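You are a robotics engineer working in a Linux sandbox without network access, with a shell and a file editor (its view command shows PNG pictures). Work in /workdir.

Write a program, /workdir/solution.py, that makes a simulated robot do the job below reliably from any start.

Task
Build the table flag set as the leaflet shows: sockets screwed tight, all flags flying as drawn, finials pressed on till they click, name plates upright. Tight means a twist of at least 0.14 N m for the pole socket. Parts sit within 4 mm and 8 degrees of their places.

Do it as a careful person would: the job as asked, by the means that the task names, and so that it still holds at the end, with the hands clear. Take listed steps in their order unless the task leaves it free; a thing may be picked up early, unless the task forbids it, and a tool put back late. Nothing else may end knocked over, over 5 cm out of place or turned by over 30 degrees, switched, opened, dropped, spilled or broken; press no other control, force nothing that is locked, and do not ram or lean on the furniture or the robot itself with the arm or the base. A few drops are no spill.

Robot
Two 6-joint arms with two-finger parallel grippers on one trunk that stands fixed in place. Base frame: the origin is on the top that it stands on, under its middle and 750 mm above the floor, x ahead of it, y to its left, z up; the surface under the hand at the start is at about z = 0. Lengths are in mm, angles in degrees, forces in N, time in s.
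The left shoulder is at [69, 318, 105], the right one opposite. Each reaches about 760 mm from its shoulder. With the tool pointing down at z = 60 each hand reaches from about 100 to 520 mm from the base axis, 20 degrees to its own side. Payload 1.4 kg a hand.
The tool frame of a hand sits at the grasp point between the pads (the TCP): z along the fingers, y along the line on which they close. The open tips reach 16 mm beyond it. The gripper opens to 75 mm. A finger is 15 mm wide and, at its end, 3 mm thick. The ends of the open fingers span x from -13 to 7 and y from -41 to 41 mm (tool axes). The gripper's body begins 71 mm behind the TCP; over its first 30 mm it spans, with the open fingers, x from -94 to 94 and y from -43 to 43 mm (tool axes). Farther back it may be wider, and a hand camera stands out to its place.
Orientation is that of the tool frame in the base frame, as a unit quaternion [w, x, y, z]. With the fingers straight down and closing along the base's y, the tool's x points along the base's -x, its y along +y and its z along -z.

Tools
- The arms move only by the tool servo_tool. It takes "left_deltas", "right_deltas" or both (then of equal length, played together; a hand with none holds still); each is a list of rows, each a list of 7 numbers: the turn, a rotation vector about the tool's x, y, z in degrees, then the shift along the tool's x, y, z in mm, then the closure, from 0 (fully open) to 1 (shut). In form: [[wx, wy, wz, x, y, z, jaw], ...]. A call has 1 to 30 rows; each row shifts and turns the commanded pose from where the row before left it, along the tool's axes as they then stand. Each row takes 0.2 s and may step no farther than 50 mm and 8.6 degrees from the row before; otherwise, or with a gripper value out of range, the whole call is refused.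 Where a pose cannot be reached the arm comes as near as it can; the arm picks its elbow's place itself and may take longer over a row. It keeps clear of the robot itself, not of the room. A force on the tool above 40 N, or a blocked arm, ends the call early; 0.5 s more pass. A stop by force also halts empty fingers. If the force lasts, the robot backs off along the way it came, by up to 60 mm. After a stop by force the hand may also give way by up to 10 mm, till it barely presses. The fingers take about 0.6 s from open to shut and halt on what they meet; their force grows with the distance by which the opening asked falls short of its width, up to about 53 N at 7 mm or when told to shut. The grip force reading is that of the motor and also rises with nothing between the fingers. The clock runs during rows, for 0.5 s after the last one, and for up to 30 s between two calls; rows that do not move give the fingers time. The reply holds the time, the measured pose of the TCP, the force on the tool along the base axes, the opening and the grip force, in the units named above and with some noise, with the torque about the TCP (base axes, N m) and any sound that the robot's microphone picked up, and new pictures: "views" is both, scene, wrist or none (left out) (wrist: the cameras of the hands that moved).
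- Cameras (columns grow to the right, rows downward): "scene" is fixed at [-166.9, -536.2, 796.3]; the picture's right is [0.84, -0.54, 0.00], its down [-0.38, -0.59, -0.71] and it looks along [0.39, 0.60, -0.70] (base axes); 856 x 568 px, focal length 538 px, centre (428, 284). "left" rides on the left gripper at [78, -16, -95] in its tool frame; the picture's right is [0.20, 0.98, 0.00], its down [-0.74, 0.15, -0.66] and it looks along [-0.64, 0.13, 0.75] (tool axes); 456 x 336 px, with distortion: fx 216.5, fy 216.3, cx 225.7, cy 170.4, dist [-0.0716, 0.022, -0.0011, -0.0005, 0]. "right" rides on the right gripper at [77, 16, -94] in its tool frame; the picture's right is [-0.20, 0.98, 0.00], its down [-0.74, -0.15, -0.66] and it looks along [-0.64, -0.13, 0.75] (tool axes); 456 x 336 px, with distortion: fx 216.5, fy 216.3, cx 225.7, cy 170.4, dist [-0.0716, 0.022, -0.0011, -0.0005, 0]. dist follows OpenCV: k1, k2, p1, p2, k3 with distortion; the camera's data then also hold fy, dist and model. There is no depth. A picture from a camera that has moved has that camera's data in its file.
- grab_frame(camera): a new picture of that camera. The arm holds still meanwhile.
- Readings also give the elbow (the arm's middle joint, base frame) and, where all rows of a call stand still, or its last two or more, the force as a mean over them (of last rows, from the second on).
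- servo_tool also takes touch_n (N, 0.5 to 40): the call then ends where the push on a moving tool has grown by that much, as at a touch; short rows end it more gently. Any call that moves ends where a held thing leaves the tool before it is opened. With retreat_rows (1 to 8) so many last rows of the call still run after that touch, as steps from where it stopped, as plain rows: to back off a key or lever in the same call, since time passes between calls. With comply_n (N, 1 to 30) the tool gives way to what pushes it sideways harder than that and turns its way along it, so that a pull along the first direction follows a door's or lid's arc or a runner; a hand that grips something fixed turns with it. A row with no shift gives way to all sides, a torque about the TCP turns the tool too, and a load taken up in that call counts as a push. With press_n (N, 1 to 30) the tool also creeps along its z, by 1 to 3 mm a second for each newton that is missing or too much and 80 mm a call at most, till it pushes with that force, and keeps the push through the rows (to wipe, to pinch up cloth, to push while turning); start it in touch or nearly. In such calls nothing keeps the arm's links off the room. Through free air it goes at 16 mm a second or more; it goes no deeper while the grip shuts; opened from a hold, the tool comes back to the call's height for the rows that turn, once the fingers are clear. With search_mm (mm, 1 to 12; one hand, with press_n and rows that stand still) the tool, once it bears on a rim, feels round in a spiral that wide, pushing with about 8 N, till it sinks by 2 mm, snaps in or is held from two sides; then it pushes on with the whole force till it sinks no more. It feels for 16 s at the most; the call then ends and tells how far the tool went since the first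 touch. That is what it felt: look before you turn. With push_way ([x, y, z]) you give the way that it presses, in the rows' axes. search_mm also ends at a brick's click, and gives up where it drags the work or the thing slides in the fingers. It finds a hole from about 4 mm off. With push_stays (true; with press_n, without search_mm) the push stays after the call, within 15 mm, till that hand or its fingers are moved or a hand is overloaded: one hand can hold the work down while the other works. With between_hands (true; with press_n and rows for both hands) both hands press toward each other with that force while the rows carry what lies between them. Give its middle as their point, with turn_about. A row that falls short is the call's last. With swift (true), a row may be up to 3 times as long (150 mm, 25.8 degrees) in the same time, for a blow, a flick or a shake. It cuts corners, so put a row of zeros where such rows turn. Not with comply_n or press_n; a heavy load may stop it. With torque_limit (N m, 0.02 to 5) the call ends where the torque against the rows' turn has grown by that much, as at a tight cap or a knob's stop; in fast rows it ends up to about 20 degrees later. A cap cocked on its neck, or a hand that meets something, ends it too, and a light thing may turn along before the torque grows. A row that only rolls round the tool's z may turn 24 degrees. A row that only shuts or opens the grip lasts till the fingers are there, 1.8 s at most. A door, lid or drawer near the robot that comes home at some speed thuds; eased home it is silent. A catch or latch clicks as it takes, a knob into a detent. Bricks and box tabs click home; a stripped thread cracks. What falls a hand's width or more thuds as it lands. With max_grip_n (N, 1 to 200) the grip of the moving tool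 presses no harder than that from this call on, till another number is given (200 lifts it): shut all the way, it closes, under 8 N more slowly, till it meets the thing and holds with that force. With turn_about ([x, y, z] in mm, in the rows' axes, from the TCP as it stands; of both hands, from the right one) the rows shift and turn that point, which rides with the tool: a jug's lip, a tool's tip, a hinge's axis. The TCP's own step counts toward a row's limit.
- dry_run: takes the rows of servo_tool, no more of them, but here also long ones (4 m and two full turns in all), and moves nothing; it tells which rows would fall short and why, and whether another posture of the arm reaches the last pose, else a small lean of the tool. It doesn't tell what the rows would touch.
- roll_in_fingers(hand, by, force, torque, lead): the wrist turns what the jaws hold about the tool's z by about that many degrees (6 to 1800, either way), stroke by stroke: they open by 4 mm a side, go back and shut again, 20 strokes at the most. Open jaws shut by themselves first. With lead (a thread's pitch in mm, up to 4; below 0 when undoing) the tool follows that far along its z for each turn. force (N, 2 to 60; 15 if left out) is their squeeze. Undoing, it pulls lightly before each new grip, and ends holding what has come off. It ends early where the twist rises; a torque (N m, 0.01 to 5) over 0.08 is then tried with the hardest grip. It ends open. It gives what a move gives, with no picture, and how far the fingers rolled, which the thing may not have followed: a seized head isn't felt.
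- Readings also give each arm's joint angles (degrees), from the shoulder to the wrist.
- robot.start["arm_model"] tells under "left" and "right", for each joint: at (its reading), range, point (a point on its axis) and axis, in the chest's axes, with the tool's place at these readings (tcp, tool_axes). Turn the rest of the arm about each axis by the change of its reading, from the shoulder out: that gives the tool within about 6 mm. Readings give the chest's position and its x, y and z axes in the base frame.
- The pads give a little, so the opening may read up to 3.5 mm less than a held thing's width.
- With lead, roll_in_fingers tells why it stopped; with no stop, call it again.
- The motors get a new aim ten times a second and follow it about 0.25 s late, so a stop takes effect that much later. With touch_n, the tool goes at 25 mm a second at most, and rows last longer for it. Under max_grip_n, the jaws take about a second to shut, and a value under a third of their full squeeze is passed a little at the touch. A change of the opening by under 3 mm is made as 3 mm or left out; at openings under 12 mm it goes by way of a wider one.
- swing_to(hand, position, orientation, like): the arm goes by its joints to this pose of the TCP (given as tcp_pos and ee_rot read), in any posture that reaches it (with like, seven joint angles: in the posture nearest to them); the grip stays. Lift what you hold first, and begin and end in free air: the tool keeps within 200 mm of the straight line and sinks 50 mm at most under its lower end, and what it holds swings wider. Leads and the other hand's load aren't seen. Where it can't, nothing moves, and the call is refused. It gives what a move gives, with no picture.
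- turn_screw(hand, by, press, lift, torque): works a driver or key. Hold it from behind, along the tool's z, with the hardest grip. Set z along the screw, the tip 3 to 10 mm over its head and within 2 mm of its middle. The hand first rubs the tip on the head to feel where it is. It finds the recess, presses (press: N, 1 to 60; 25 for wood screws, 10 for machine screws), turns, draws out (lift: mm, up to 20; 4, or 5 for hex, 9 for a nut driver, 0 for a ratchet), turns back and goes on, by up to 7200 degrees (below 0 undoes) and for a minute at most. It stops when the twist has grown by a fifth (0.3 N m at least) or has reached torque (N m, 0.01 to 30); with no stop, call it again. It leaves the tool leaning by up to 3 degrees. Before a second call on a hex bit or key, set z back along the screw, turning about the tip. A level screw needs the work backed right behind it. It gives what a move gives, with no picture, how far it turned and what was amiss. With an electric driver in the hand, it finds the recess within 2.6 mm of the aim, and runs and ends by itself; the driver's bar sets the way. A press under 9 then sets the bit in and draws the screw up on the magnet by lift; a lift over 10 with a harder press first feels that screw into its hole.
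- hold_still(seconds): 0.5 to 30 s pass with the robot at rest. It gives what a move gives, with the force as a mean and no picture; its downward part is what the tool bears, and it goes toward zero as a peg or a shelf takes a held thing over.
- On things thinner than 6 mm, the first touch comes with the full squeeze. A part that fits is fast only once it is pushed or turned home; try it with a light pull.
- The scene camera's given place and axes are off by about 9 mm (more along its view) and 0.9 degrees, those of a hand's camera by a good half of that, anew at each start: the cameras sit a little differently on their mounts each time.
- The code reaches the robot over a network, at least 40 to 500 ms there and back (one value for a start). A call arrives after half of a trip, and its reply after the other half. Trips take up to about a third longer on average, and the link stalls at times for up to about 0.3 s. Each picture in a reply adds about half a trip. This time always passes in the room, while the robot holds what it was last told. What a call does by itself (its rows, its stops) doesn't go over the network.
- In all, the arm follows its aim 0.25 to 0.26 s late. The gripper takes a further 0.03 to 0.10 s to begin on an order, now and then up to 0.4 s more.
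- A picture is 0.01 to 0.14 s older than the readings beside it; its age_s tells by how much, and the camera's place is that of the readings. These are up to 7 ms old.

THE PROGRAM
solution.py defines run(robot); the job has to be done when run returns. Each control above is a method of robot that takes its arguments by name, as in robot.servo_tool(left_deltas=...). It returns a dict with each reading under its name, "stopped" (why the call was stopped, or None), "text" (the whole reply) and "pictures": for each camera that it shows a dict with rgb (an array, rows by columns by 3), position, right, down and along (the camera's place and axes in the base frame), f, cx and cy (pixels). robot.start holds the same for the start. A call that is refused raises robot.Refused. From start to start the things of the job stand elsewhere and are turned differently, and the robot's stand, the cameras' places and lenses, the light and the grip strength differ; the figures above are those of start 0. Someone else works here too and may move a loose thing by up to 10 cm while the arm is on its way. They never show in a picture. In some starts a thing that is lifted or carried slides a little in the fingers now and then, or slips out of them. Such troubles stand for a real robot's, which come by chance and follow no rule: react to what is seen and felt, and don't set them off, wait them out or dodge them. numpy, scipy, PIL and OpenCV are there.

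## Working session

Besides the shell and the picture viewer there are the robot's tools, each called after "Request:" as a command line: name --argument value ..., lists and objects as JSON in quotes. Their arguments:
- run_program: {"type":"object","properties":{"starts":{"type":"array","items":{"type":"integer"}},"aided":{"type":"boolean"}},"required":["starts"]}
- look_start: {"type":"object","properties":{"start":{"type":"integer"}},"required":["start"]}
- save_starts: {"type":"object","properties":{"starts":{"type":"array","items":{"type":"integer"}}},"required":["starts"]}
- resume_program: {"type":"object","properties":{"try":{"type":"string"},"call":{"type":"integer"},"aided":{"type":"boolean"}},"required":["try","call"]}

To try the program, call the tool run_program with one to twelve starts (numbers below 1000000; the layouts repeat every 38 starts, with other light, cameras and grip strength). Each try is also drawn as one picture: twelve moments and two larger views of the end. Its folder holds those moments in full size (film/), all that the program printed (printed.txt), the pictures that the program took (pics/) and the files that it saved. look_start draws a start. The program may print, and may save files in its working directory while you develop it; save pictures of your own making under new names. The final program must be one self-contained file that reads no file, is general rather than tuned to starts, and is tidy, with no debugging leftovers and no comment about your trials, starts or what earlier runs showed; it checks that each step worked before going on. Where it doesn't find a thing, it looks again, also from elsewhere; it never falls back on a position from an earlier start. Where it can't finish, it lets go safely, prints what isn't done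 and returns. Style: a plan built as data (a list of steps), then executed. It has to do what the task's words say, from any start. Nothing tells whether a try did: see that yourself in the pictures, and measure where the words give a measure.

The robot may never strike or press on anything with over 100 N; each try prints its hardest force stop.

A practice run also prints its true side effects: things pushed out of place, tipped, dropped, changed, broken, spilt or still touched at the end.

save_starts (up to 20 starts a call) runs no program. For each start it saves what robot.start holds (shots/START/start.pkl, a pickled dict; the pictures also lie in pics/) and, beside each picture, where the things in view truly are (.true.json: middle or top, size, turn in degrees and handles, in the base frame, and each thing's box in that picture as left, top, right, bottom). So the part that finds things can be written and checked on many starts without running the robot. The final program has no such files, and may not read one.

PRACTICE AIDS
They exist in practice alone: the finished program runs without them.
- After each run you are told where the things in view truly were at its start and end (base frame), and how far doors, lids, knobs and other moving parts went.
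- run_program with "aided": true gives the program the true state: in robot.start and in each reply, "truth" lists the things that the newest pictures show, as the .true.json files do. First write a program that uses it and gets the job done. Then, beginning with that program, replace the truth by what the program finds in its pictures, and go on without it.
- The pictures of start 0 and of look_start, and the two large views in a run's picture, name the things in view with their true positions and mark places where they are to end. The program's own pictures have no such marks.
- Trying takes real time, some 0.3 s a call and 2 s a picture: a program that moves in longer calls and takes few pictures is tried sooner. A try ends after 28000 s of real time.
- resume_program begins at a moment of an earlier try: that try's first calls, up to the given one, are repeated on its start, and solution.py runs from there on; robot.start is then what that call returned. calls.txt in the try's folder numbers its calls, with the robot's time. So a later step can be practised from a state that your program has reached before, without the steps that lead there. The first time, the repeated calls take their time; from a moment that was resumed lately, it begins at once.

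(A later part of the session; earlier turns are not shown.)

View /workdir/v/a.png

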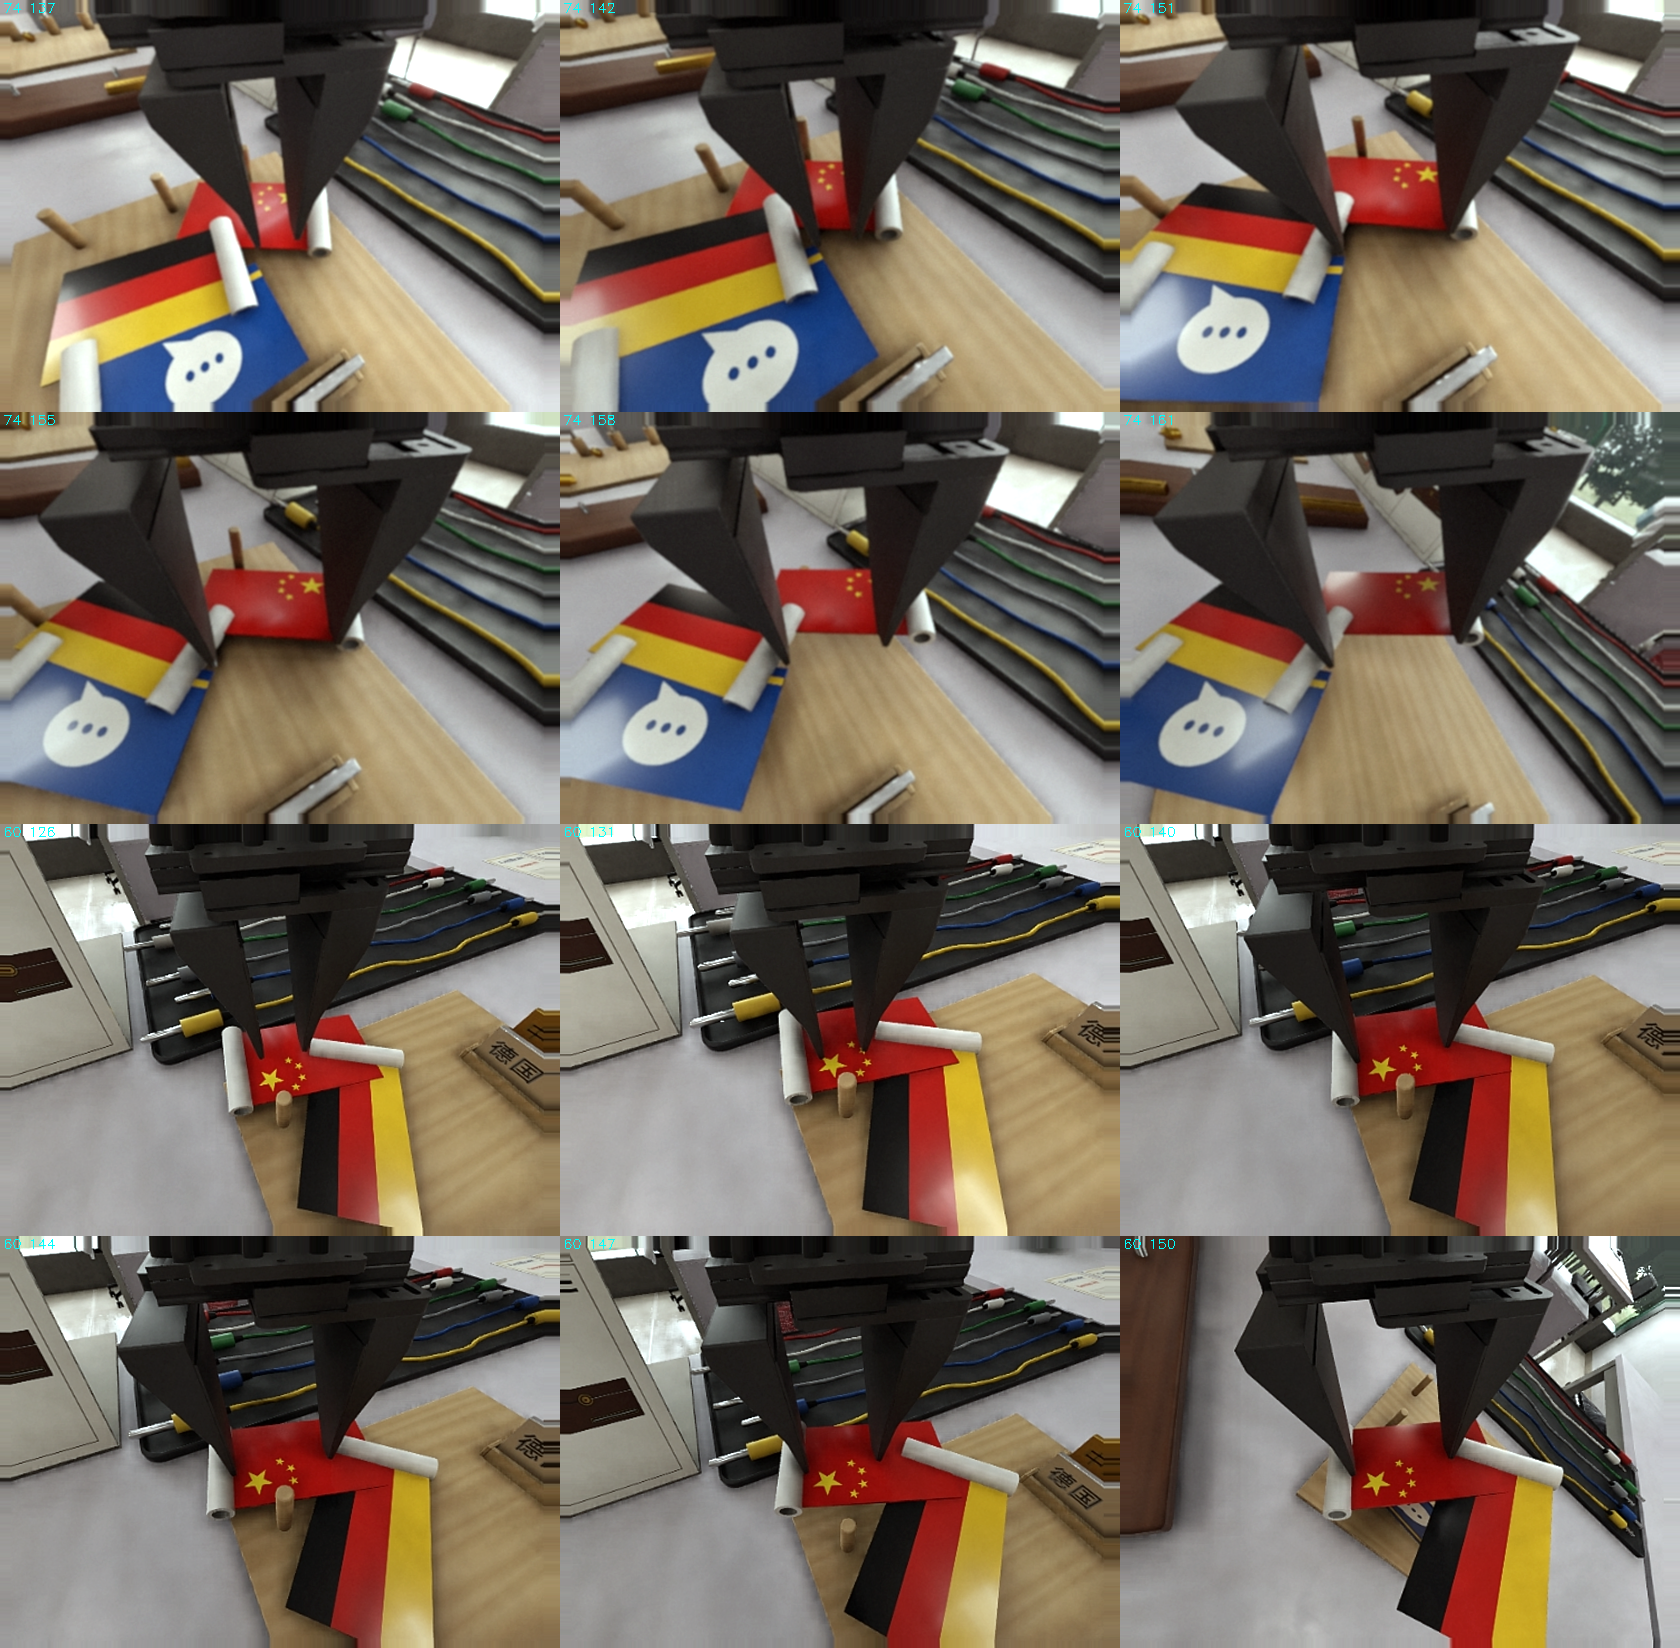

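```bash
cd /workdir && sed -n 1,148p src/j_moves.py; cat dev.py
```

```text
# ---------------------------------------------------------------- choosing how to hold and move a part

APPROACH = 40.0  # the straight last stretch to a grip, along the fingers
NEEDED = 4.0  # the least room for the hand at its work; the fingertips may come nearer


class Grips:
    """The ways to hold a kind of part: the tool's poses in the part's frame, and what each costs.

    In the given frame, the pads meet the part at (x, 0, height), depth beyond the TCP, and the tool leans by tilt
    from z toward a heading. The fingers are sent press farther, till they touch what the part lies on; a part that
    rolls may turn round its z as they shut."""

    def __init__(self, kind, width, opening, force, cost, xs, heights, headings, tilts, depths, frame=np.eye(4), press=0.0, rolls=False):
        self.kind, self.width, self.opening, self.force, self.press, self.rolls = kind, width, opening, force, press, rolls
        x, height, tilt, depth = grid(xs, heights, tilts, depths)
        self.tools, self.costs, free = np.zeros((0, 4, 4)), np.zeros(0), None
        for towards in headings:
            tools = frame @ shift(x, 0, height) @ turn(Z, towards) @ turn(Y, 180 - tilt) @ shift(0.3 * (TIP - depth), 0, -depth)
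            if free is None or abs(kind.size[X] - kind.size[Y]) > 1:
                free = self.fitting(tools)
            self.tools = np.concatenate([self.tools, tools[free]])
            self.costs = np.concatenate([self.costs, (cost(x, height, tilt, depth) + np.zeros(len(x)))[free]])

    def fitting(self, tools):
        """At which of the tool poses nothing but the pads meets the part."""
        part, free = Thing(self.kind, np.eye(4)), np.ones(len(tools), bool)
        for gap, back in ((self.width, 0), (self.opening, 0), (self.opening, 12), (self.opening, 30)):
            balls = moved_balls(tools[free] @ shift(z=-back), gripper_balls(1, gap))
            room = part.distance(balls[..., :3].reshape(-1, 3)).reshape(balls.shape[:2]) - balls[..., 3]
            free[free] = (room.min(1) > -0.45) & (room[:, 2 * len(FINGER_BALLS):].min(1) > 5)
        return free


def both_ways(angles):
    return np.outer((1, -1), angles).ravel()


def overhang(tilt, depth):
    """How far a fingertip reaches past the middle of a rod that crosses the pad at that tilt and depth."""
    return (TIP - depth) * np.abs(np.sin(np.radians(tilt))) + 5.7 * np.abs(np.cos(np.radians(tilt)))


@dataclass
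class Move:
    cost: float
    arm: Arm
    grips: Grips
    grasp: np.ndarray
    goal: np.ndarray
    resting: np.ndarray = None  # how the thing will lie, if the goal is only a stop on the table


def work_hand(arm, opening):
    """The gripper's balls as it opens for a grip, shrunk toward the tips by what these may come nearer."""
    balls = gripper_balls(arm.side, opening)
    balls[:, 3] -= np.interp(balls[:, 2], (-30, 5), (0, NEEDED - 0.3))
    return balls


def reach_costs(arm, tools, rise):
    """What it costs to come near the joints' limits at these tool poses, on the way in and above them."""
    postures = arm.solve(np.array([tools, tools @ shift(z=-APPROACH), shift(z=rise) @ tools]))
    leeway, elbow = arm.leeway(postures).min(0), np.nan_to_num(postures[..., 2]).min(0)
    return np.where((leeway > 2.5) & (elbow > 37), 2 * ramp(leeway, 16, 2) ** 2 + 5 * ramp(elbow, 70, 37) ** 2, np.inf)


def push_costs(arm, tools, force):
    """What it costs in the wrist's strain to push down with a force at these tool poses."""
    postures = np.nan_to_num(arm.solve(tools))
    strain = arm.push_offset(postures, force)
    return np.where(arm.leeway(postures + strain) > 0, (np.abs(strain).max(-1) / 20) ** 2, np.inf)


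def room_costs(space, tools, rise):
    """What it costs to come near the things round about at these tool poses, on the way in and above them."""
    costs = np.zeros(len(tools))
    for T in (tools, tools @ shift(z=-APPROACH / 2), tools @ shift(z=-APPROACH), shift(z=rise / 2) @ tools, shift(z=rise) @ tools):
        alive = np.flatnonzero(np.isfinite(costs))
        if len(alive):
            room = space.clearance(np.nan_to_num(space.arm.solve(T[alive])))
            costs[alive] = np.maximum(costs[alive], np.where(room > 1.5, 3 * ramp(room, 16, NEEDED) ** 2 + 6 * ramp(room, NEEDED, 1.5), np.inf))
    return costs


def above_table(tools, hand):
    return (tools[:, 2, :3] @ hand[:, :3].T + tools[:, 2, 3:] - hand[:, 3]).min(1) > NEEDED - 1


def likeness_to(tools, earlier):
    """For each pose of the tool, to how many of some earlier ones it comes near."""
    return sum(np.exp(-length(tools[:, :3, 3] - tool[:3, 3]) / 40 - length(tools[:, :3, Z] - tool[:3, Z]) / 0.5) for tool in earlier)


def pick_options(cell, arm, thing, grips, rise, skip=()):
    """The grips, cheapest first, by which an arm can take a thing and lift it by rise, with their costs."""
    sunk = -gap_to_things(moved_balls(thing.pose, np.pad(thing.kind.corners, ((0, 0), (0, 1)))), cell.all(POLE_BOARD, FLAG_BOARD, LEADS))
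    tools, hand = shift(z=np.clip(sunk, 0, 3)) @ thing.pose @ grips.tools, work_hand(arm, grips.opening)
    alive = np.flatnonzero((np.abs(tools[:, 2, Y]) < 0.55) & (tools[:, 2, Z] < 0.2) & above_table(tools, hand))
    costs = grips.costs[alive] + reach_costs(arm, tools[alive], rise) + 8 * tools[alive, 2, Y] ** 2
    costs += 7 * likeness_to(tools[alive], thing.missed)
    alive, costs = cheap_first(alive, costs, 900)
    alive, costs = cheap_first(alive, costs + room_costs(cell.space(arm, hand, [thing, *skip]), tools[alive], rise), 400)
    return grips.tools[alive], costs


def cheapest_move(cell, arm, thing, grips, grasps, costs, goals, goal_costs, rise, skip=(), force=0):
    """The best pair of one of the grasps and one of the goals, where the thing comes down from rise above it."""
    if not len(grasps) or not len(goals):
        return None
    goal, grasp = grid(np.arange(len(goals)), np.arange(len(grasps)))
    totals = costs[grasp] + (goal_costs + np.zeros(len(goals)))[goal]
    order, space, best = np.argsort(totals, kind="stable"), cell.space(arm, work_hand(arm, grips.opening), [thing, *skip]), None
    for pairs in np.array_split(order, len(order) // 3000 + 1):
        if best is not None and totals[pairs[0]] > best.cost - 0.3:
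            break
        pairs = pairs[above_table(goals[goal[pairs]] @ grasps[grasp[pairs]], space.hand)]
        tools = goals[goal[pairs]] @ grasps[grasp[pairs]]
        sums = totals[pairs] + reach_costs(arm, tools, rise) + (push_costs(arm, tools, force) if force else 0) + 4 * likeness_to(tools, thing.failed)
        pairs, sums = cheap_first(pairs, sums, 600)
        for first in range(0, len(pairs), 100):
            if best is not None and sums[first] > best.cost - 0.3:
                break
            batch = pairs[first:first + 100]
            tools = goals[goal[batch]] @ grasps[grasp[batch]]
            full = sums[first:first + 100] + room_costs(space, tools, rise)
            if force:
                strained = arm.solve(tools) + arm.push_offset(arm.solve(tools), force)
                full[space.gaps(strained)[:, 1] < 0] = np.inf
            if full.min() < (np.inf if best is None else best.cost):
                best = Move(full.min(), arm, grips, grasps[grasp[batch[full.argmin()]]], goals[goal[batch[full.argmin()]]])
    return best


def cheapest(moves):
    return min((move for move in moves if move is not None), key=lambda move: move.cost, default=None)


def all_round(at, step=15):
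    """A pose, turned to every heading about its own z."""
    return at @ turn(Z, np.arange(0, 360, step))


def squared_up(T):
    """The pose of a round part, turned about its own z till its y is level and its x points down."""
    return T @ turn(Z, np.degrees(np.arctan2(-T[2, Y], -T[2, X])))
# development helpers, appended to the program in practice runs only
import pickle,time,sys,os,glob,json,io,traceback
np.set_printoptions(precision=2,suppress=True,linewidth=170)
class Logged:
    def __init__(s,robot): s.r=robot; s.start=robot.start; s.Refused=robot.Refused; s.log=[]; s.n=0; s.last=robot.start; s.truth=robot.start.get('truth')
    def __getattr__(s,name):
        if name.startswith('__'): raise AttributeError(name)
        def f(**k):
            r=getattr(s.r,name)(**k)
            if name!='dry_run': s.n+=1; s.last=r
            if r.get('truth'): s.truth=r['truth']
            s.log.append((name,k,{a:b for a,b in r.items() if a!='pictures'})); return r
        return f
_look=Arm.look
def _logged_look(self):
    v=_look(self); v.call=self.robot.n; v.clock=self.reply['clock']; save_view(v,self); return v
Arm.look=_logged_look
def save_view(v,arm):
    d={k:getattr(v,k) for k in ('side','read','way','width','camera','tool','gains','call','clock')}; d['png']=cv2.imencode('.png',v.rgb)[1]
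    d['things']=[(t.kind.name,t.pose.copy(),t is arm.held) for t in CELL[0].things[3:]] if CELL else []; d['truth']=arm.robot.truth
    os.makedirs('views',exist_ok=True); pickle.dump(d,open(f'views/{v.call:04d}.pkl','wb'))
CELL=[]
def _named():
    out={}
    for k,v in globals().items():
        if isinstance(v,type) and v.__module__==Arm.__module__ or isinstance(v,(Kind,Thing,Grips)): out[k]=v
        elif isinstance(v,(tuple,list)) and v and isinstance(v[0],(Kind,Thing,Grips)): out.update({f'{k}{i}':x for i,x in enumerate(v)})
    return out
def checkpoint(cell,index,label,state=None):
    ids={id(v):k for k,v in _named().items()}; ids[id(cell.robot)]='robot'
    class P(pickle.Pickler):
        def persistent_id(s,o): return ids.get(id(o))
    r=cell.robot.last
    for a in cell.arms: a.reply={k:v for k,v in a.reply.items() if k!='pictures'}
    with open(f'ck_{cell.robot.n:04d}.pkl','wb') as f:
        pickle.dump((r['clock'],list(r['left_joint angles'])+list(r['right_joint angles']),cell.robot.n,index,label),f); P(f).dump((cell,state))
    print(f'== ck {cell.robot.n} clock {r["clock"]:.0f} cpu {time.process_time():.0f} next {index} {label}')
def restore(robot):
    r=robot.start; me=np.array(list(r['left_joint angles'])+list(r['right_joint angles'])); best=None
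    for fn in sorted(glob.glob('/workdir/runs/*/ck_*.pkl')):
        try: c,q,n,i,l=pickle.load(open(fn,'rb'))
        except Exception: continue
        d=abs(c-r['clock'])*.2+np.abs(me-q).max()
        if best is None or d<=best[0]: best=(d,fn)
    named=_named(); named['robot']=robot
    class U(pickle.Unpickler):
        def persistent_load(s,k): return named[k]
    with open(best[1],'rb') as f:
        c,q,n,i,l=pickle.load(f); cell,state=U(f).load()
    robot.n=n; print('resumed',best,i,l)
    for a in cell.arms: a.riders=getattr(a,'riders',{}); a.take_readings(r)
    cell.busy=None
    for t in cell.things: t.pose=twist(untwist(t.pose))
    return cell,i,state
def begin(robot):
    robot=Logged(robot)
    cell,i,state=restore(robot) if robot.start['clock']>5 else (Cell(robot),0,None)
    CELL.append(cell); return cell,i,state
def finish(cell):
    pickle.dump(dict(calls=cell.robot.log),open('log.pkl','wb')); print('end clock',cell.robot.last['clock'],'cpu',round(time.process_time()),'calls',cell.robot.n)
def truths(cell,*names):
    T=cell.robot.truth or []
    if not isinstance(T,list): T=sum([v if isinstance(v,list) else v['things'] for v in T.values()],[])
    out=[]
    for t in T:
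        if any(n in t['name'] for n in names) and 'yaw' in t:
            s=(t['name'],t['centre'],t['yaw'],t['tilt'])
            if s not in out: out.append(s)
    return out
def state_line(arm,tag=''):
    r=arm.reply; n=arm.name
    print(tag,'part',arm.held.pose[:3,3] if arm.held else arm.tool[:3,3],'lag',arm.aim-arm.read,'F',r[n+'_wrist_force'],'T',r[n+'_wrist_torque'],'w',arm.width,[l for l in r['text'].split('\n') if not l.startswith(('left','right','chest','clock'))])
def raw(arm,rows,**k):
    jaw=float(np.clip(1-arm.opening/OPENING,0,1))
    arm.take_readings(arm.robot.servo_tool(**{arm.name+'_deltas':[[*map(float,r),jaw] for r in rows]},**k))
def read_way(arm,way):
    """true direction -> direction in the rows' axes"""
    t=links(arm.stated_root,arm.build.read_joints(arm.solve(np.array([arm.tool,nudge(arm.tool,np.r_[way*2,0,0,0])])),0))[:,6]
    return unit((inverse(t[0])@t[1])[:3,3])
```

```bash
cd /workdir && cat src/g_planning.py | sed -n 1,75p; cat off.py; cat ed.py
```

```text
# ---------------------------------------------------------------- keeping clear

FAR = 30.0  # clearances beyond this all count the same
TRAVEL_MARGIN = 14.0
RETREATS = ((0, 35), (40, 0), (0, 80), (40, 60), (90, 0), (0, 140), (90, 120))  # back along the fingers, and up
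JOINT_WEIGHTS = np.array([1.3, 1.3, 1.1, 1, 1, 0.9])


def cheap_first(items, costs, most):
    order = np.argsort(costs)[:min(most, np.isfinite(costs).sum())]
    return items[order], costs[order]


def gap_to_things(balls, things):
    """For each set of balls (..., n, 4), the least gap to the table and the things."""
    flat = balls.reshape(-1, 4)
    gaps = np.minimum(flat[:, 2] - flat[:, 3], FAR)
    lows, highs = (flat[:, :3] - flat[:, 3:] - FAR).T.copy(), (flat[:, :3] + flat[:, 3:] + FAR).T.copy()
    low_all, high_all = lows.min(1), highs.max(1)
    for thing in things:
        low, high = thing.bounds()
        if (low < high_all).all() and (high > low_all).all():
            near = np.flatnonzero(np.all([(lows[k] < high[k]) & (highs[k] > low[k]) for k in range(3)], 0))
            if len(near):
                gaps[near] = np.minimum(gaps[near], thing.distance(flat[near, :3]) - flat[near, 3])
    return gaps.reshape(balls.shape[:-1]).min(-1)


def gap_between(some, others):
    apart = length(some[..., :, None, :3] - others[..., None, :, :3]) - some[..., :, None, 3] - others[..., None, :, 3]
    return apart.min((-1, -2))


class Space:
    """The room that one arm has: things stand in it, and the other arm keeps still in the given posture."""

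    def __init__(self, arm, things, other, other_joints, hand, skip=()):
        self.arm, self.things, self.hand = arm, things, hand
        rough = other.hand(other.width, skip)[2 * len(FINGER_BALLS) - 1:]
        self.other = np.concatenate([other.body(other_joints), moved_balls(other.frames(other_joints)[6], np.concatenate([rough, FINGER_HULL]))])

    def gaps(self, q):
        """For each posture, the least gap to what stands round the arm, and that to itself or to a posture that it must avoid."""
        q = np.atleast_2d(q)
        if len(q) > 400:
            return np.concatenate([self.gaps(part) for part in np.array_split(q, len(q) // 300 + 1)])
        frames, body = self.arm.frames(q), self.arm.body(q)
        tool, wrist = frames[:, 6], carry(inverse(self.arm.build.root), frames[:, 4, :3, 3])
        hand, guarded = moved_balls(tool, self.hand), moved_balls(tool, GUARDED_HULL)
        rough = np.concatenate([hand[:, 2 * len(FINGER_BALLS)::2], hand[:, 2 * len(FINGER_BALLS) + len(HAND_BALLS)][:, None],
                                moved_balls(tool, FINGER_HULL)], 1)
        outer = [gap_to_things(np.concatenate([hand, body[:, 4:]], 1), self.things), gap_between(np.concatenate([rough, body[:, 6:]], 1), self.other) - 10]
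        own = [gap_between(rough, body[:, :12]) - 4, gap_between(guarded, body[:, 2:3]), gap_between(guarded, GUARDED_FEET),
               gap_between(guarded, self.other[:3]) - 36, 1.5 * (q[:, 2] - 25), length(wrist[:, :2]) - 60]  # the last two: the elbow stretched, the wrist over the first joint
        shunned = [2 * (length((q - posture) * JOINT_WEIGHTS) - 10) for posture in self.arm.shunned]
        return np.column_stack([np.min(outer, 0), np.min(own + shunned, 0)])

    def clearance(self, q):
        return self.gaps(q).min(1)

    def route(self, start, goal, margin=TRAVEL_MARGIN):
        """Postures through which the arm gets from start to goal in straight lines of its joints, or None."""
        arm, ends = self.arm, np.array([start, goal])
        end_tools, end_gaps = arm.frames(ends)[:, 6], self.gaps(ends)

        def advance(a, b):
            """How far the way from one posture to another is free."""
            line = np.linspace(a, b, int(np.abs(a - b).max() / 1.6) + 3)
            for first in range(0, len(line), 24):
                tools = arm.frames(line[first:first + 24])[:, 6]
                away = length(tools[:, None, :3, 3] - end_tools[:, :3, 3]) + 50 * length(tools[:, None, :3, Z] - end_tools[:, :3, Z])
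                tight = (self.gaps(line[first:first + 24]) < np.minimum(margin, (end_gaps - 1.5 + 0.12 * away[..., None]).min(1))).any(1)
                if tight.any():
# off.load(run, ck) -> the cell as checkpointed, without a robot
import S,pickle,time
from S import *
np.set_printoptions(precision=1,suppress=True,linewidth=170)
def _named():
    out={}
    for k,v in vars(S).items():
        if isinstance(v,type) and v.__module__=='S' or isinstance(v,(Kind,Thing,Grips)): out[k]=v
        elif isinstance(v,(tuple,list)) and v and isinstance(v[0],(Kind,Thing,Grips)): out.update({f'{k}{i}':x for i,x in enumerate(v)})
    return out
def load(run,ck):
    named=_named(); named['robot']=None
    class U(pickle.Unpickler):
        def persistent_load(s,k): return named[k]
    with open(f'/workdir/runs/{run}/ck_{ck:04d}.pkl','rb') as f:
        pickle.load(f); cell,state=U(f).load()
    cell.busy=None; cell.zones=[]; cell.lost=getattr(cell,'lost',set()); cell.troubles=getattr(cell,'troubles',0)
    for a in cell.arms: a.riders=getattr(a,'riders',{}); a.shunned=getattr(a,'shunned',[]); a.heard=''; a.stale=getattr(a,'stale',0); a.arrived=getattr(a,'arrived',None)
    return cell
def sub(f,a,b):
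    p='/workdir/src/'+f+'.py'; s=open(p).read(); assert s.count(a)==1,(f,s.count(a),a); open(p,'w').write(s.replace(a,b))
def between(f,a,b,new):
    """replace from the start of a up to (not including) b"""
    p='/workdir/src/'+f+'.py'; s=open(p).read(); assert s.count(a)==1,(f,s.count(a),a); i=s.index(a); j=s.index(b,i+1) if b else len(s); open(p,'w').write(s[:i]+new+s[j:])
```

```bash
cd /workdir && python -c "
from tt import *
print([c for c in vcalls('042_start60') if 85<c<103],[c for c in vcalls('042_start74') if 165<c<186],[c for c in vcalls('042_start74') if 370<c<392])
" && cat > t128.py <<'EOF'
from vv import *
ims=[]
for a in sys.argv[1:]:
    run,cs=a.split(':')
    for c in cs.split(','):
        v=vload(run,int(c)); im=np.clip(v.rgb*v.gains*1.15,0,255).astype(np.uint8)[...,::-1].copy()
        for t in v.things:
            if t.kind in FLAGS:
                for u in trace(t.kind.solids,t.pose,v,()).pixels: cv2.circle(im,(int(u[0]*8),int(u[1]*8)),6,(0,255,0),-1,cv2.LINE_AA,3)
        im=im[::-1,::-1].copy(); cv2.putText(im,f'{run[-2:]} {c}',(3,12),0,.45,(255,255,0),1); ims.append(im)
cv2.imwrite('v/a.png',mont(ims,3))
EOF
```

```text
[90, 93, 95, 97, 101, 102] [167, 174, 177, 179, 181, 185] [371, 379, 382, 384, 387, 390, 391]
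```

```bash
cd /workdir && python t128.py 042_start60:95,97,101 042_start74:179,181,185,384,387,390
```

```text
(no output)
```

View /workdir/v/a.png

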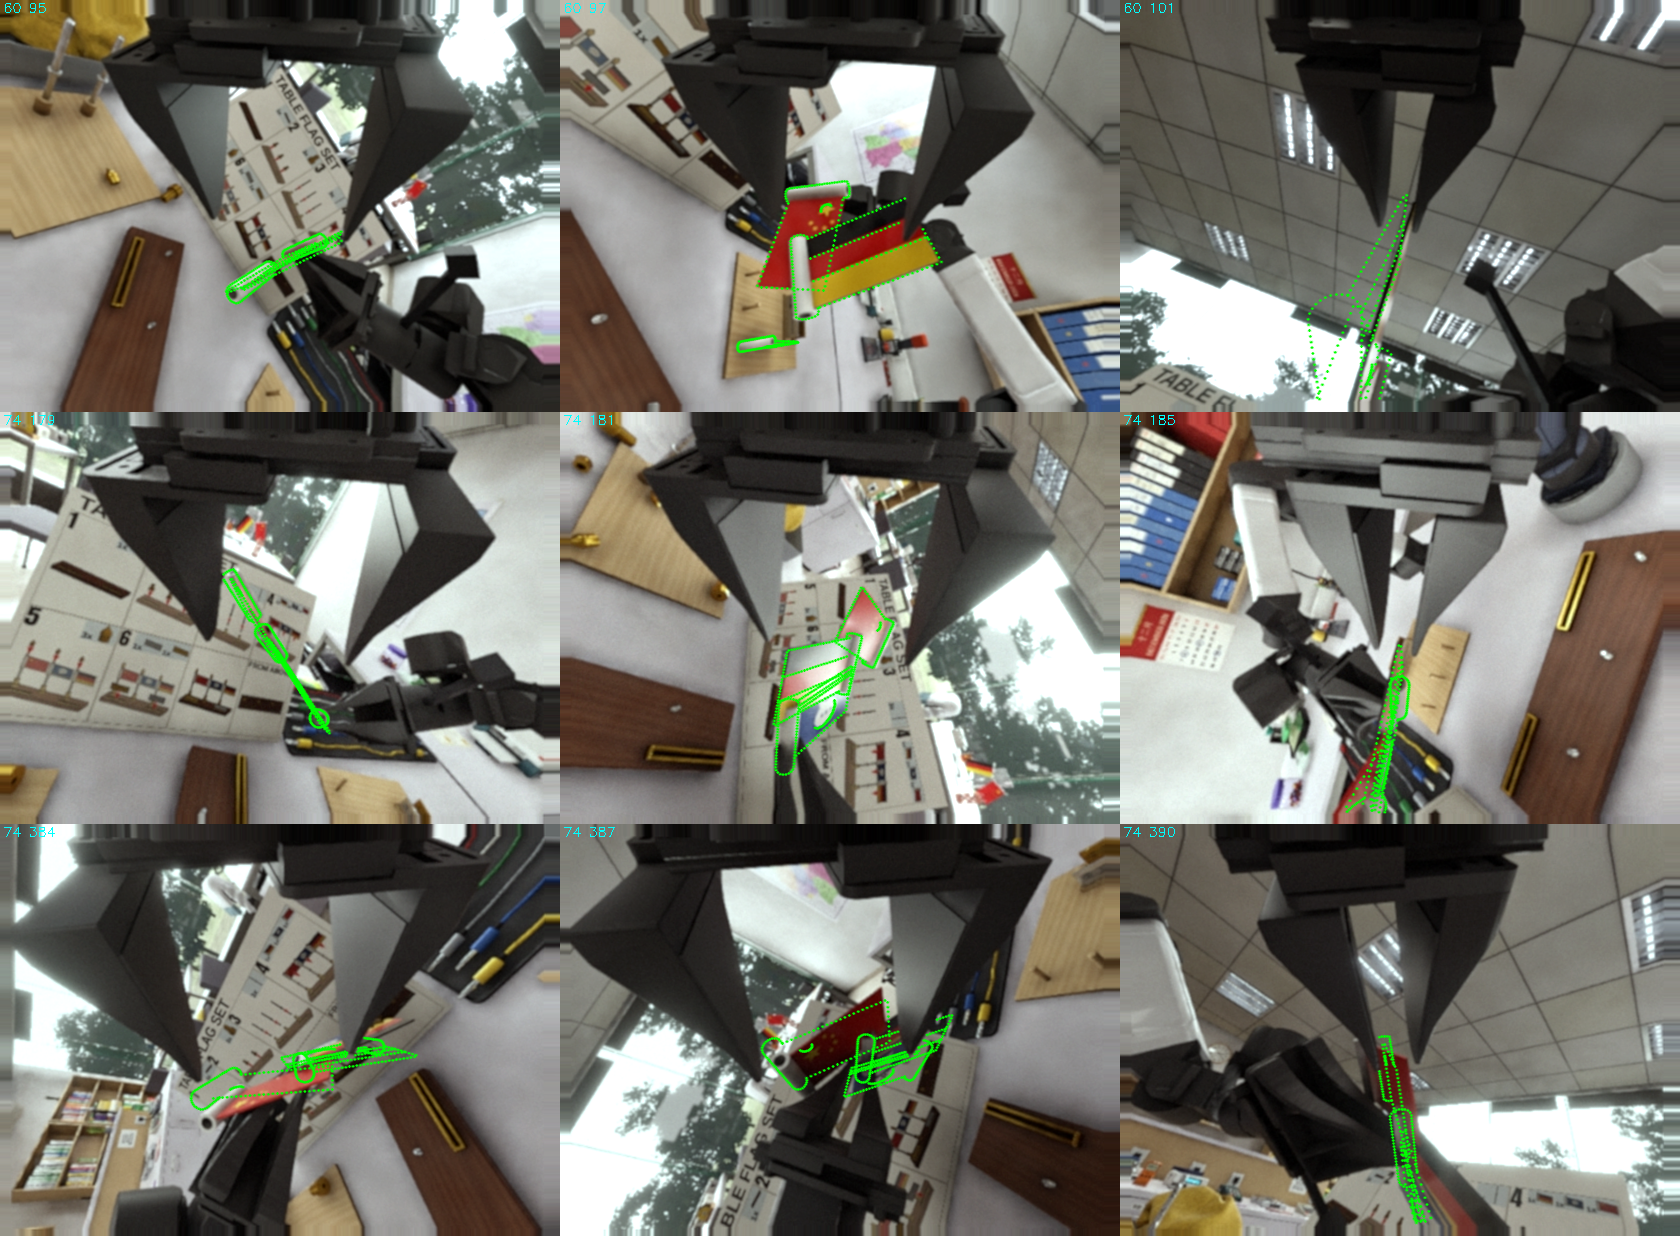

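```bash
cd /workdir && cat src/k_stock.py && grep -n "def find_for_sure" -A32 src/h_search.py src/k_stock.py | head -60; grep -n "^def search" -A42 src/h_search.py
```

```text
# ---------------------------------------------------------------- taking stock

TABLE = np.array([(0, -750), (580, 750)])


def look_again(cell, point, views, distance=230):
    """One more view of a point, from a side that the given views don't have, if a camera can get there."""
    try:
        cell.views.append(cell.look_at(point, distance, apart_from=views))
        return cell.views[-1:]
    except Trouble as trouble:
        print(trouble)
        return []


def find_for_sure(cell, kind, count, low, high):
    """So many things of a kind. Where they don't show clearly, the hands look closer, and then all over the area."""
    spots = [np.array([x, y, 10]) for x in np.linspace(low[0], high[0], 4)[1:-1] for y in np.arange(low[1] + 80, high[1], 160)]
    checked, extra = [], []
    for _ in range(len(spots) + 2 * count + 2):
        found = search(kind, cell.views, low, high, cell.others(), count)
        doubtful = [thing.middle() for thing in found if thing.score < SURE]
        if len(found) == count and not doubtful:
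            return found
        fresh = [spot for spot in doubtful if sum(length(spot - old) < 40 for old in checked) < 2] or spots
        if not fresh:
            break
        checked.append(fresh.pop(0))
        extra += look_again(cell, checked[-1], extra[-1:] + best_views(cell.views, checked[-1], 20, 2))
    if len(found) < count or found[-1].score < 0.25:
        raise Trouble(f"not every {kind.name} is to be seen")
    return found


def furnish_boards(cell, boards):
    """Tells the two boards apart by what stands on them, and adds them with their poles and plates."""
    def dressed(board, half_turn, kind, loads, places):
        stand = Thing(kind, board.pose @ turn(Z, half_turn), board.score)
        starts = [stand.pose @ shift(x, y, BOARD_TOP) for x, y in places]
        return [stand] + [fit_thing(load, start, best_views(cell.views, carry(start, [load.middle])[0], 40, 7), [stand], (2,) * 6, (5, 3, 2))
                          for load, start in zip(loads, starts)]

    for kind, loads, places in ((FLAG_BOARD, PLATES, RACKS), (POLE_BOARD, (POLE,) * 3, HOLDERS)):
        board, things = max(((board, dressed(board, half_turn, kind, loads, places)) for board in boards for half_turn in (0, 180)),
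                            key=lambda choice: sum(thing.score for thing in choice[1]))
        boards.remove(board)
        cell.things += things


def survey(cell):
    """Calibrates the arms, and finds what stands round the work."""
    points = cell.calibrate()
    cell.things += [*find_leaflet(points), *find_tray(cell.views), *find_leads(cell.views)]


def take_stock(cell):
    cell.things = [MAST, *FEET, UNSEEN, *cell.all(LEAFLET, TRAY, LEADS)]
    cell.things += find_for_sure(cell, BASE, 1, *TABLE)
    flags = []
    for _ in FLAGS:
        rest = [kind for kind in FLAGS if kind not in [flag.kind for flag in flags]]
        flags += sorted((flag for kind in rest for flag in search(kind, cell.views, *TABLE, cell.others() + flags)), key=lambda flag: flag.score)[-1:]
    cell.things += flags
    furnish_boards(cell, find_for_sure(cell, BOARD, 2, *TABLE))
    cell.change_frame(levelling(cell.all(BASE, POLE_BOARD, FLAG_BOARD)), cell.others(MAST, *FEET))
    cell.things.remove(UNSEEN)
    cell.bare = bare_table(cell.views)
    middle = cell.all(POLE_BOARD)[0].pose[:2, 3]
    for kind in (SOCKET, FINIAL):
        cell.things += find_for_sure(cell, kind, 3, middle - 250, middle + 250)
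    for kind in FLAGS:
        if not any(flag.score > 0.7 * SURE for flag in cell.all(kind)):
            cell.things = cell.others(*cell.all(kind))
            middle = cell.all(FLAG_BOARD)[0].pose[:2, 3]
            cell.things += find_for_sure(cell, kind, 1, middle - 300, middle + 300)
    cell.views = []
src/k_stock.py:18:def find_for_sure(cell, kind, count, low, high):
src/k_stock.py-19-    """So many things of a kind. Where they don't show clearly, the hands look closer, and then all over the area."""
src/k_stock.py-20-    spots = [np.array([x, y, 10]) for x in np.linspace(low[0], high[0], 4)[1:-1] for y in np.arange(low[1] + 80, high[1], 160)]
src/k_stock.py-21-    checked, extra = [], []
src/k_stock.py-22-    for _ in range(len(spots) + 2 * count + 2):
src/k_stock.py-23-        found = search(kind, cell.views, low, high, cell.others(), count)
src/k_stock.py-24-        doubtful = [thing.middle() for thing in found if thing.score < SURE]
src/k_stock.py-25-        if len(found) == count and not doubtful:
src/k_stock.py-26-            return found
src/k_stock.py-27-        fresh = [spot for spot in doubtful if sum(length(spot - old) < 40 for old in checked) < 2] or spots
src/k_stock.py-28-        if not fresh:
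src/k_stock.py-29-            break
src/k_stock.py-30-        checked.append(fresh.pop(0))
src/k_stock.py-31-        extra += look_again(cell, checked[-1], extra[-1:] + best_views(cell.views, checked[-1], 20, 2))
src/k_stock.py-32-    if len(found) < count or found[-1].score < 0.25:
src/k_stock.py-33-        raise Trouble(f"not every {kind.name} is to be seen")
src/k_stock.py-34-    return found
src/k_stock.py-35-
src/k_stock.py-36-
src/k_stock.py-37-def furnish_boards(cell, boards):
src/k_stock.py-38-    """Tells the two boards apart by what stands on them, and adds them with their poles and plates."""
src/k_stock.py-39-    def dressed(board, half_turn, kind, loads, places):
src/k_stock.py-40-        stand = Thing(kind, board.pose @ turn(Z, half_turn), board.score)
src/k_stock.py-41-        starts = [stand.pose @ shift(x, y, BOARD_TOP) for x, y in places]
src/k_stock.py-42-        return [stand] + [fit_thing(load, start, best_views(cell.views, carry(start, [load.middle])[0], 40, 7), [stand], (2,) * 6, (5, 3, 2))
src/k_stock.py-43-                          for load, start in zip(loads, starts)]
src/k_stock.py-44-
src/k_stock.py-45-    for kind, loads, places in ((FLAG_BOARD, PLATES, RACKS), (POLE_BOARD, (POLE,) * 3, HOLDERS)):
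src/k_stock.py-46-        board, things = max(((board, dressed(board, half_turn, kind, loads, places)) for board in boards for half_turn in (0, 180)),
src/k_stock.py-47-                            key=lambda choice: sum(thing.score for thing in choice[1]))
src/k_stock.py-48-        boards.remove(board)
src/k_stock.py-49-        cell.things += things
src/k_stock.py-50-
166:def search_by_edges(kind, views, low, high, others):
167-    """The best fit of a lying thing without a colour of its own, as a list of one, or of none if nothing fits well."""
168-    size, found = np.sort(kind.solids[0].high - kind.solids[0].low), []
169-
170-    def fitted(start, views):
171-        thing = fit_thing(kind, start, views, others)
172-        axis = carry(thing.pose, kind.middle + np.outer(np.linspace(-0.5, 0.5, 20), kind.size * (kind.size == kind.size.max())))
173-        if min(axis[:, Z].min(), *(other.distance(axis).min() for other in others)) < -0.5 or sum(view.shows(axis) for view in views) < 1.3:
174-            thing.score = 0
175-        return thing
176-
177-    for view in views[-4:]:
178-        eye = view.camera[:3, 3]
179-        for ends in bands(view, size[2], size[1], np.maximum(low[:2], eye[:2] - 350), np.minimum(high[:2], eye[:2] + 350), others):
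180-            near = best_views(views, ends.mean(0), 50, 4)
181-            for heights in ((4, 4), (12, 12), (4, 17), (17, 4), (4, 35), (35, 4), (12, 45), (45, 12), (25, 25)):
182-                first, last = eye + (ends - eye) * ((eye[Z] - np.array(heights)) / (eye[Z] - BOARD_TOP))[:, None]
183-                way, across = unit(last - first), unit(np.cross(UP, last - first))
184-                along = pose(np.column_stack([way, across, np.cross(way, across)]) @ kind.rests[-1][:3, :3], (first + last) / 2)
185-                found.append((fitted(along @ shift(*-kind.middle), near), near))
186-    for best, near in sorted(found, key=lambda choice: -choice[0].score)[:1]:
187-        slides = shift(*np.outer(np.arange(-36, 37, 4), kind.size == kind.size.max()).T)
188-        best = max((fitted(best.pose @ slide, near) for slide in slides), key=lambda thing: thing.score)
189-        return [right_way_round(best, near, others)] * (best.score > 0.5)
190-    return []
191-
192-
193:def search(kind, views, low, high, others, count=1):
194-    """Things of a kind that the views show between two corners of the table, the likeliest first; the others are known."""
195-    if not kind.colours:
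196-        return search_by_edges(kind, views, low, high, others)
197-    reach = kind.size.max()
198-    views = [view.without([other for other in others if other.kind in SHOWY]) for view in views]
199-    heights, found = carry(kind.rests, [kind.middle])[:, 0, 2] + BOARD_TOP / 2, []
200-    heights = (heights.min(), heights.max()) if np.ptp(heights) > 10 else (heights.mean(),)
201-    for groups, most in (([views], 2 * count + 2), ([[view] for view in views[-8:]], 1)):  # what is thin or half hidden may show in one view only
202-        seeds = []
203-        for group, height, colour in itertools.product(groups, heights, kind.colours[:1 + (kind is FLAGS[2])]):
204-            known = [thing for thing in found if thing.score > SURE] + [other for other in others if other.kind is LEADS or other.kind.name == "mast"]
205-            for spot in colour_spots([view.without(known) for view in group], colour, height, 0.6 * reach, low, high)[:most]:
206-                near = best_views(views, spot, 0.3 * reach, 6 if reach < 50 else 9)
207-                if len(near) > 1:
208-                    seeds.append((*rough_poses(kind, spot, near), near))
209-        for score, poses, near in sorted(seeds, key=lambda seed: -seed[0])[:2 * count + 1]:
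210-            if score > 0 and all(thing.score < 0.6 or thing.distance(carry(poses[0], [kind.middle]))[0] > 4 for thing in found):
211-                best = max((fit_thing(kind, start, near, others) for start in match_colours(kind, poses, near)), key=Thing.merit)
212-                if kind in FLAGS:
213-                    near = best_views(views, best.middle(), 0.3 * reach, 9, best.pose[:3, Y]) or near
214-                    best = fit_thing(kind, best.pose, near, others)
215-                found.append(right_way_round(best, near, others))
216-        found.sort(key=lambda thing: -thing.score - 0.5 * thing.merit())
217-        found = [thing for k, thing in enumerate(found) if all(length(thing.middle() - better.middle()) > 0.4 * reach for better in found[:k])][:count]
218-        if sum(thing.score > 0.7 * SURE for thing in found) == count:
219-            break
220-    return found
221-
222-
223-def find_tray(views):
224-    """The tray of laundry, if there is one: its heap shows by its colour, its walls by their edges."""
225-    for spot in colour_spots(views, "brass", 95, 170, (60, -900), (800, 900))[:1]:
226-        near, heap = best_views(views, spot, 100, 9), [(HEAP, shift(spot[0] - 10, spot[1] + 15))]
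227-        fits = [fit_outline(TRAY.solids[:1], shift(spot[0] + x, spot[1] + y), near, (20, 20, 2, 0.3, 0.3, 5), heap, (12, 8, 5, 3, 2))
228-                for x, y in zip(*grid((-15, 5, 25), (0, 20, 40)))]
229-        yield Thing(TRAY, max(fits, key=lambda fit: fit.support).pose)
230-
231-
232-def find_leads(views):
233-    """The black tray of leads, if one lies along the table's far side."""
234-    poses = shift(*grid(np.arange(440, 700, 20), np.arange(-800, 801, 25)))
235-    start = poses[agreement(LEADS, poses, views, 8).argmax()]
```

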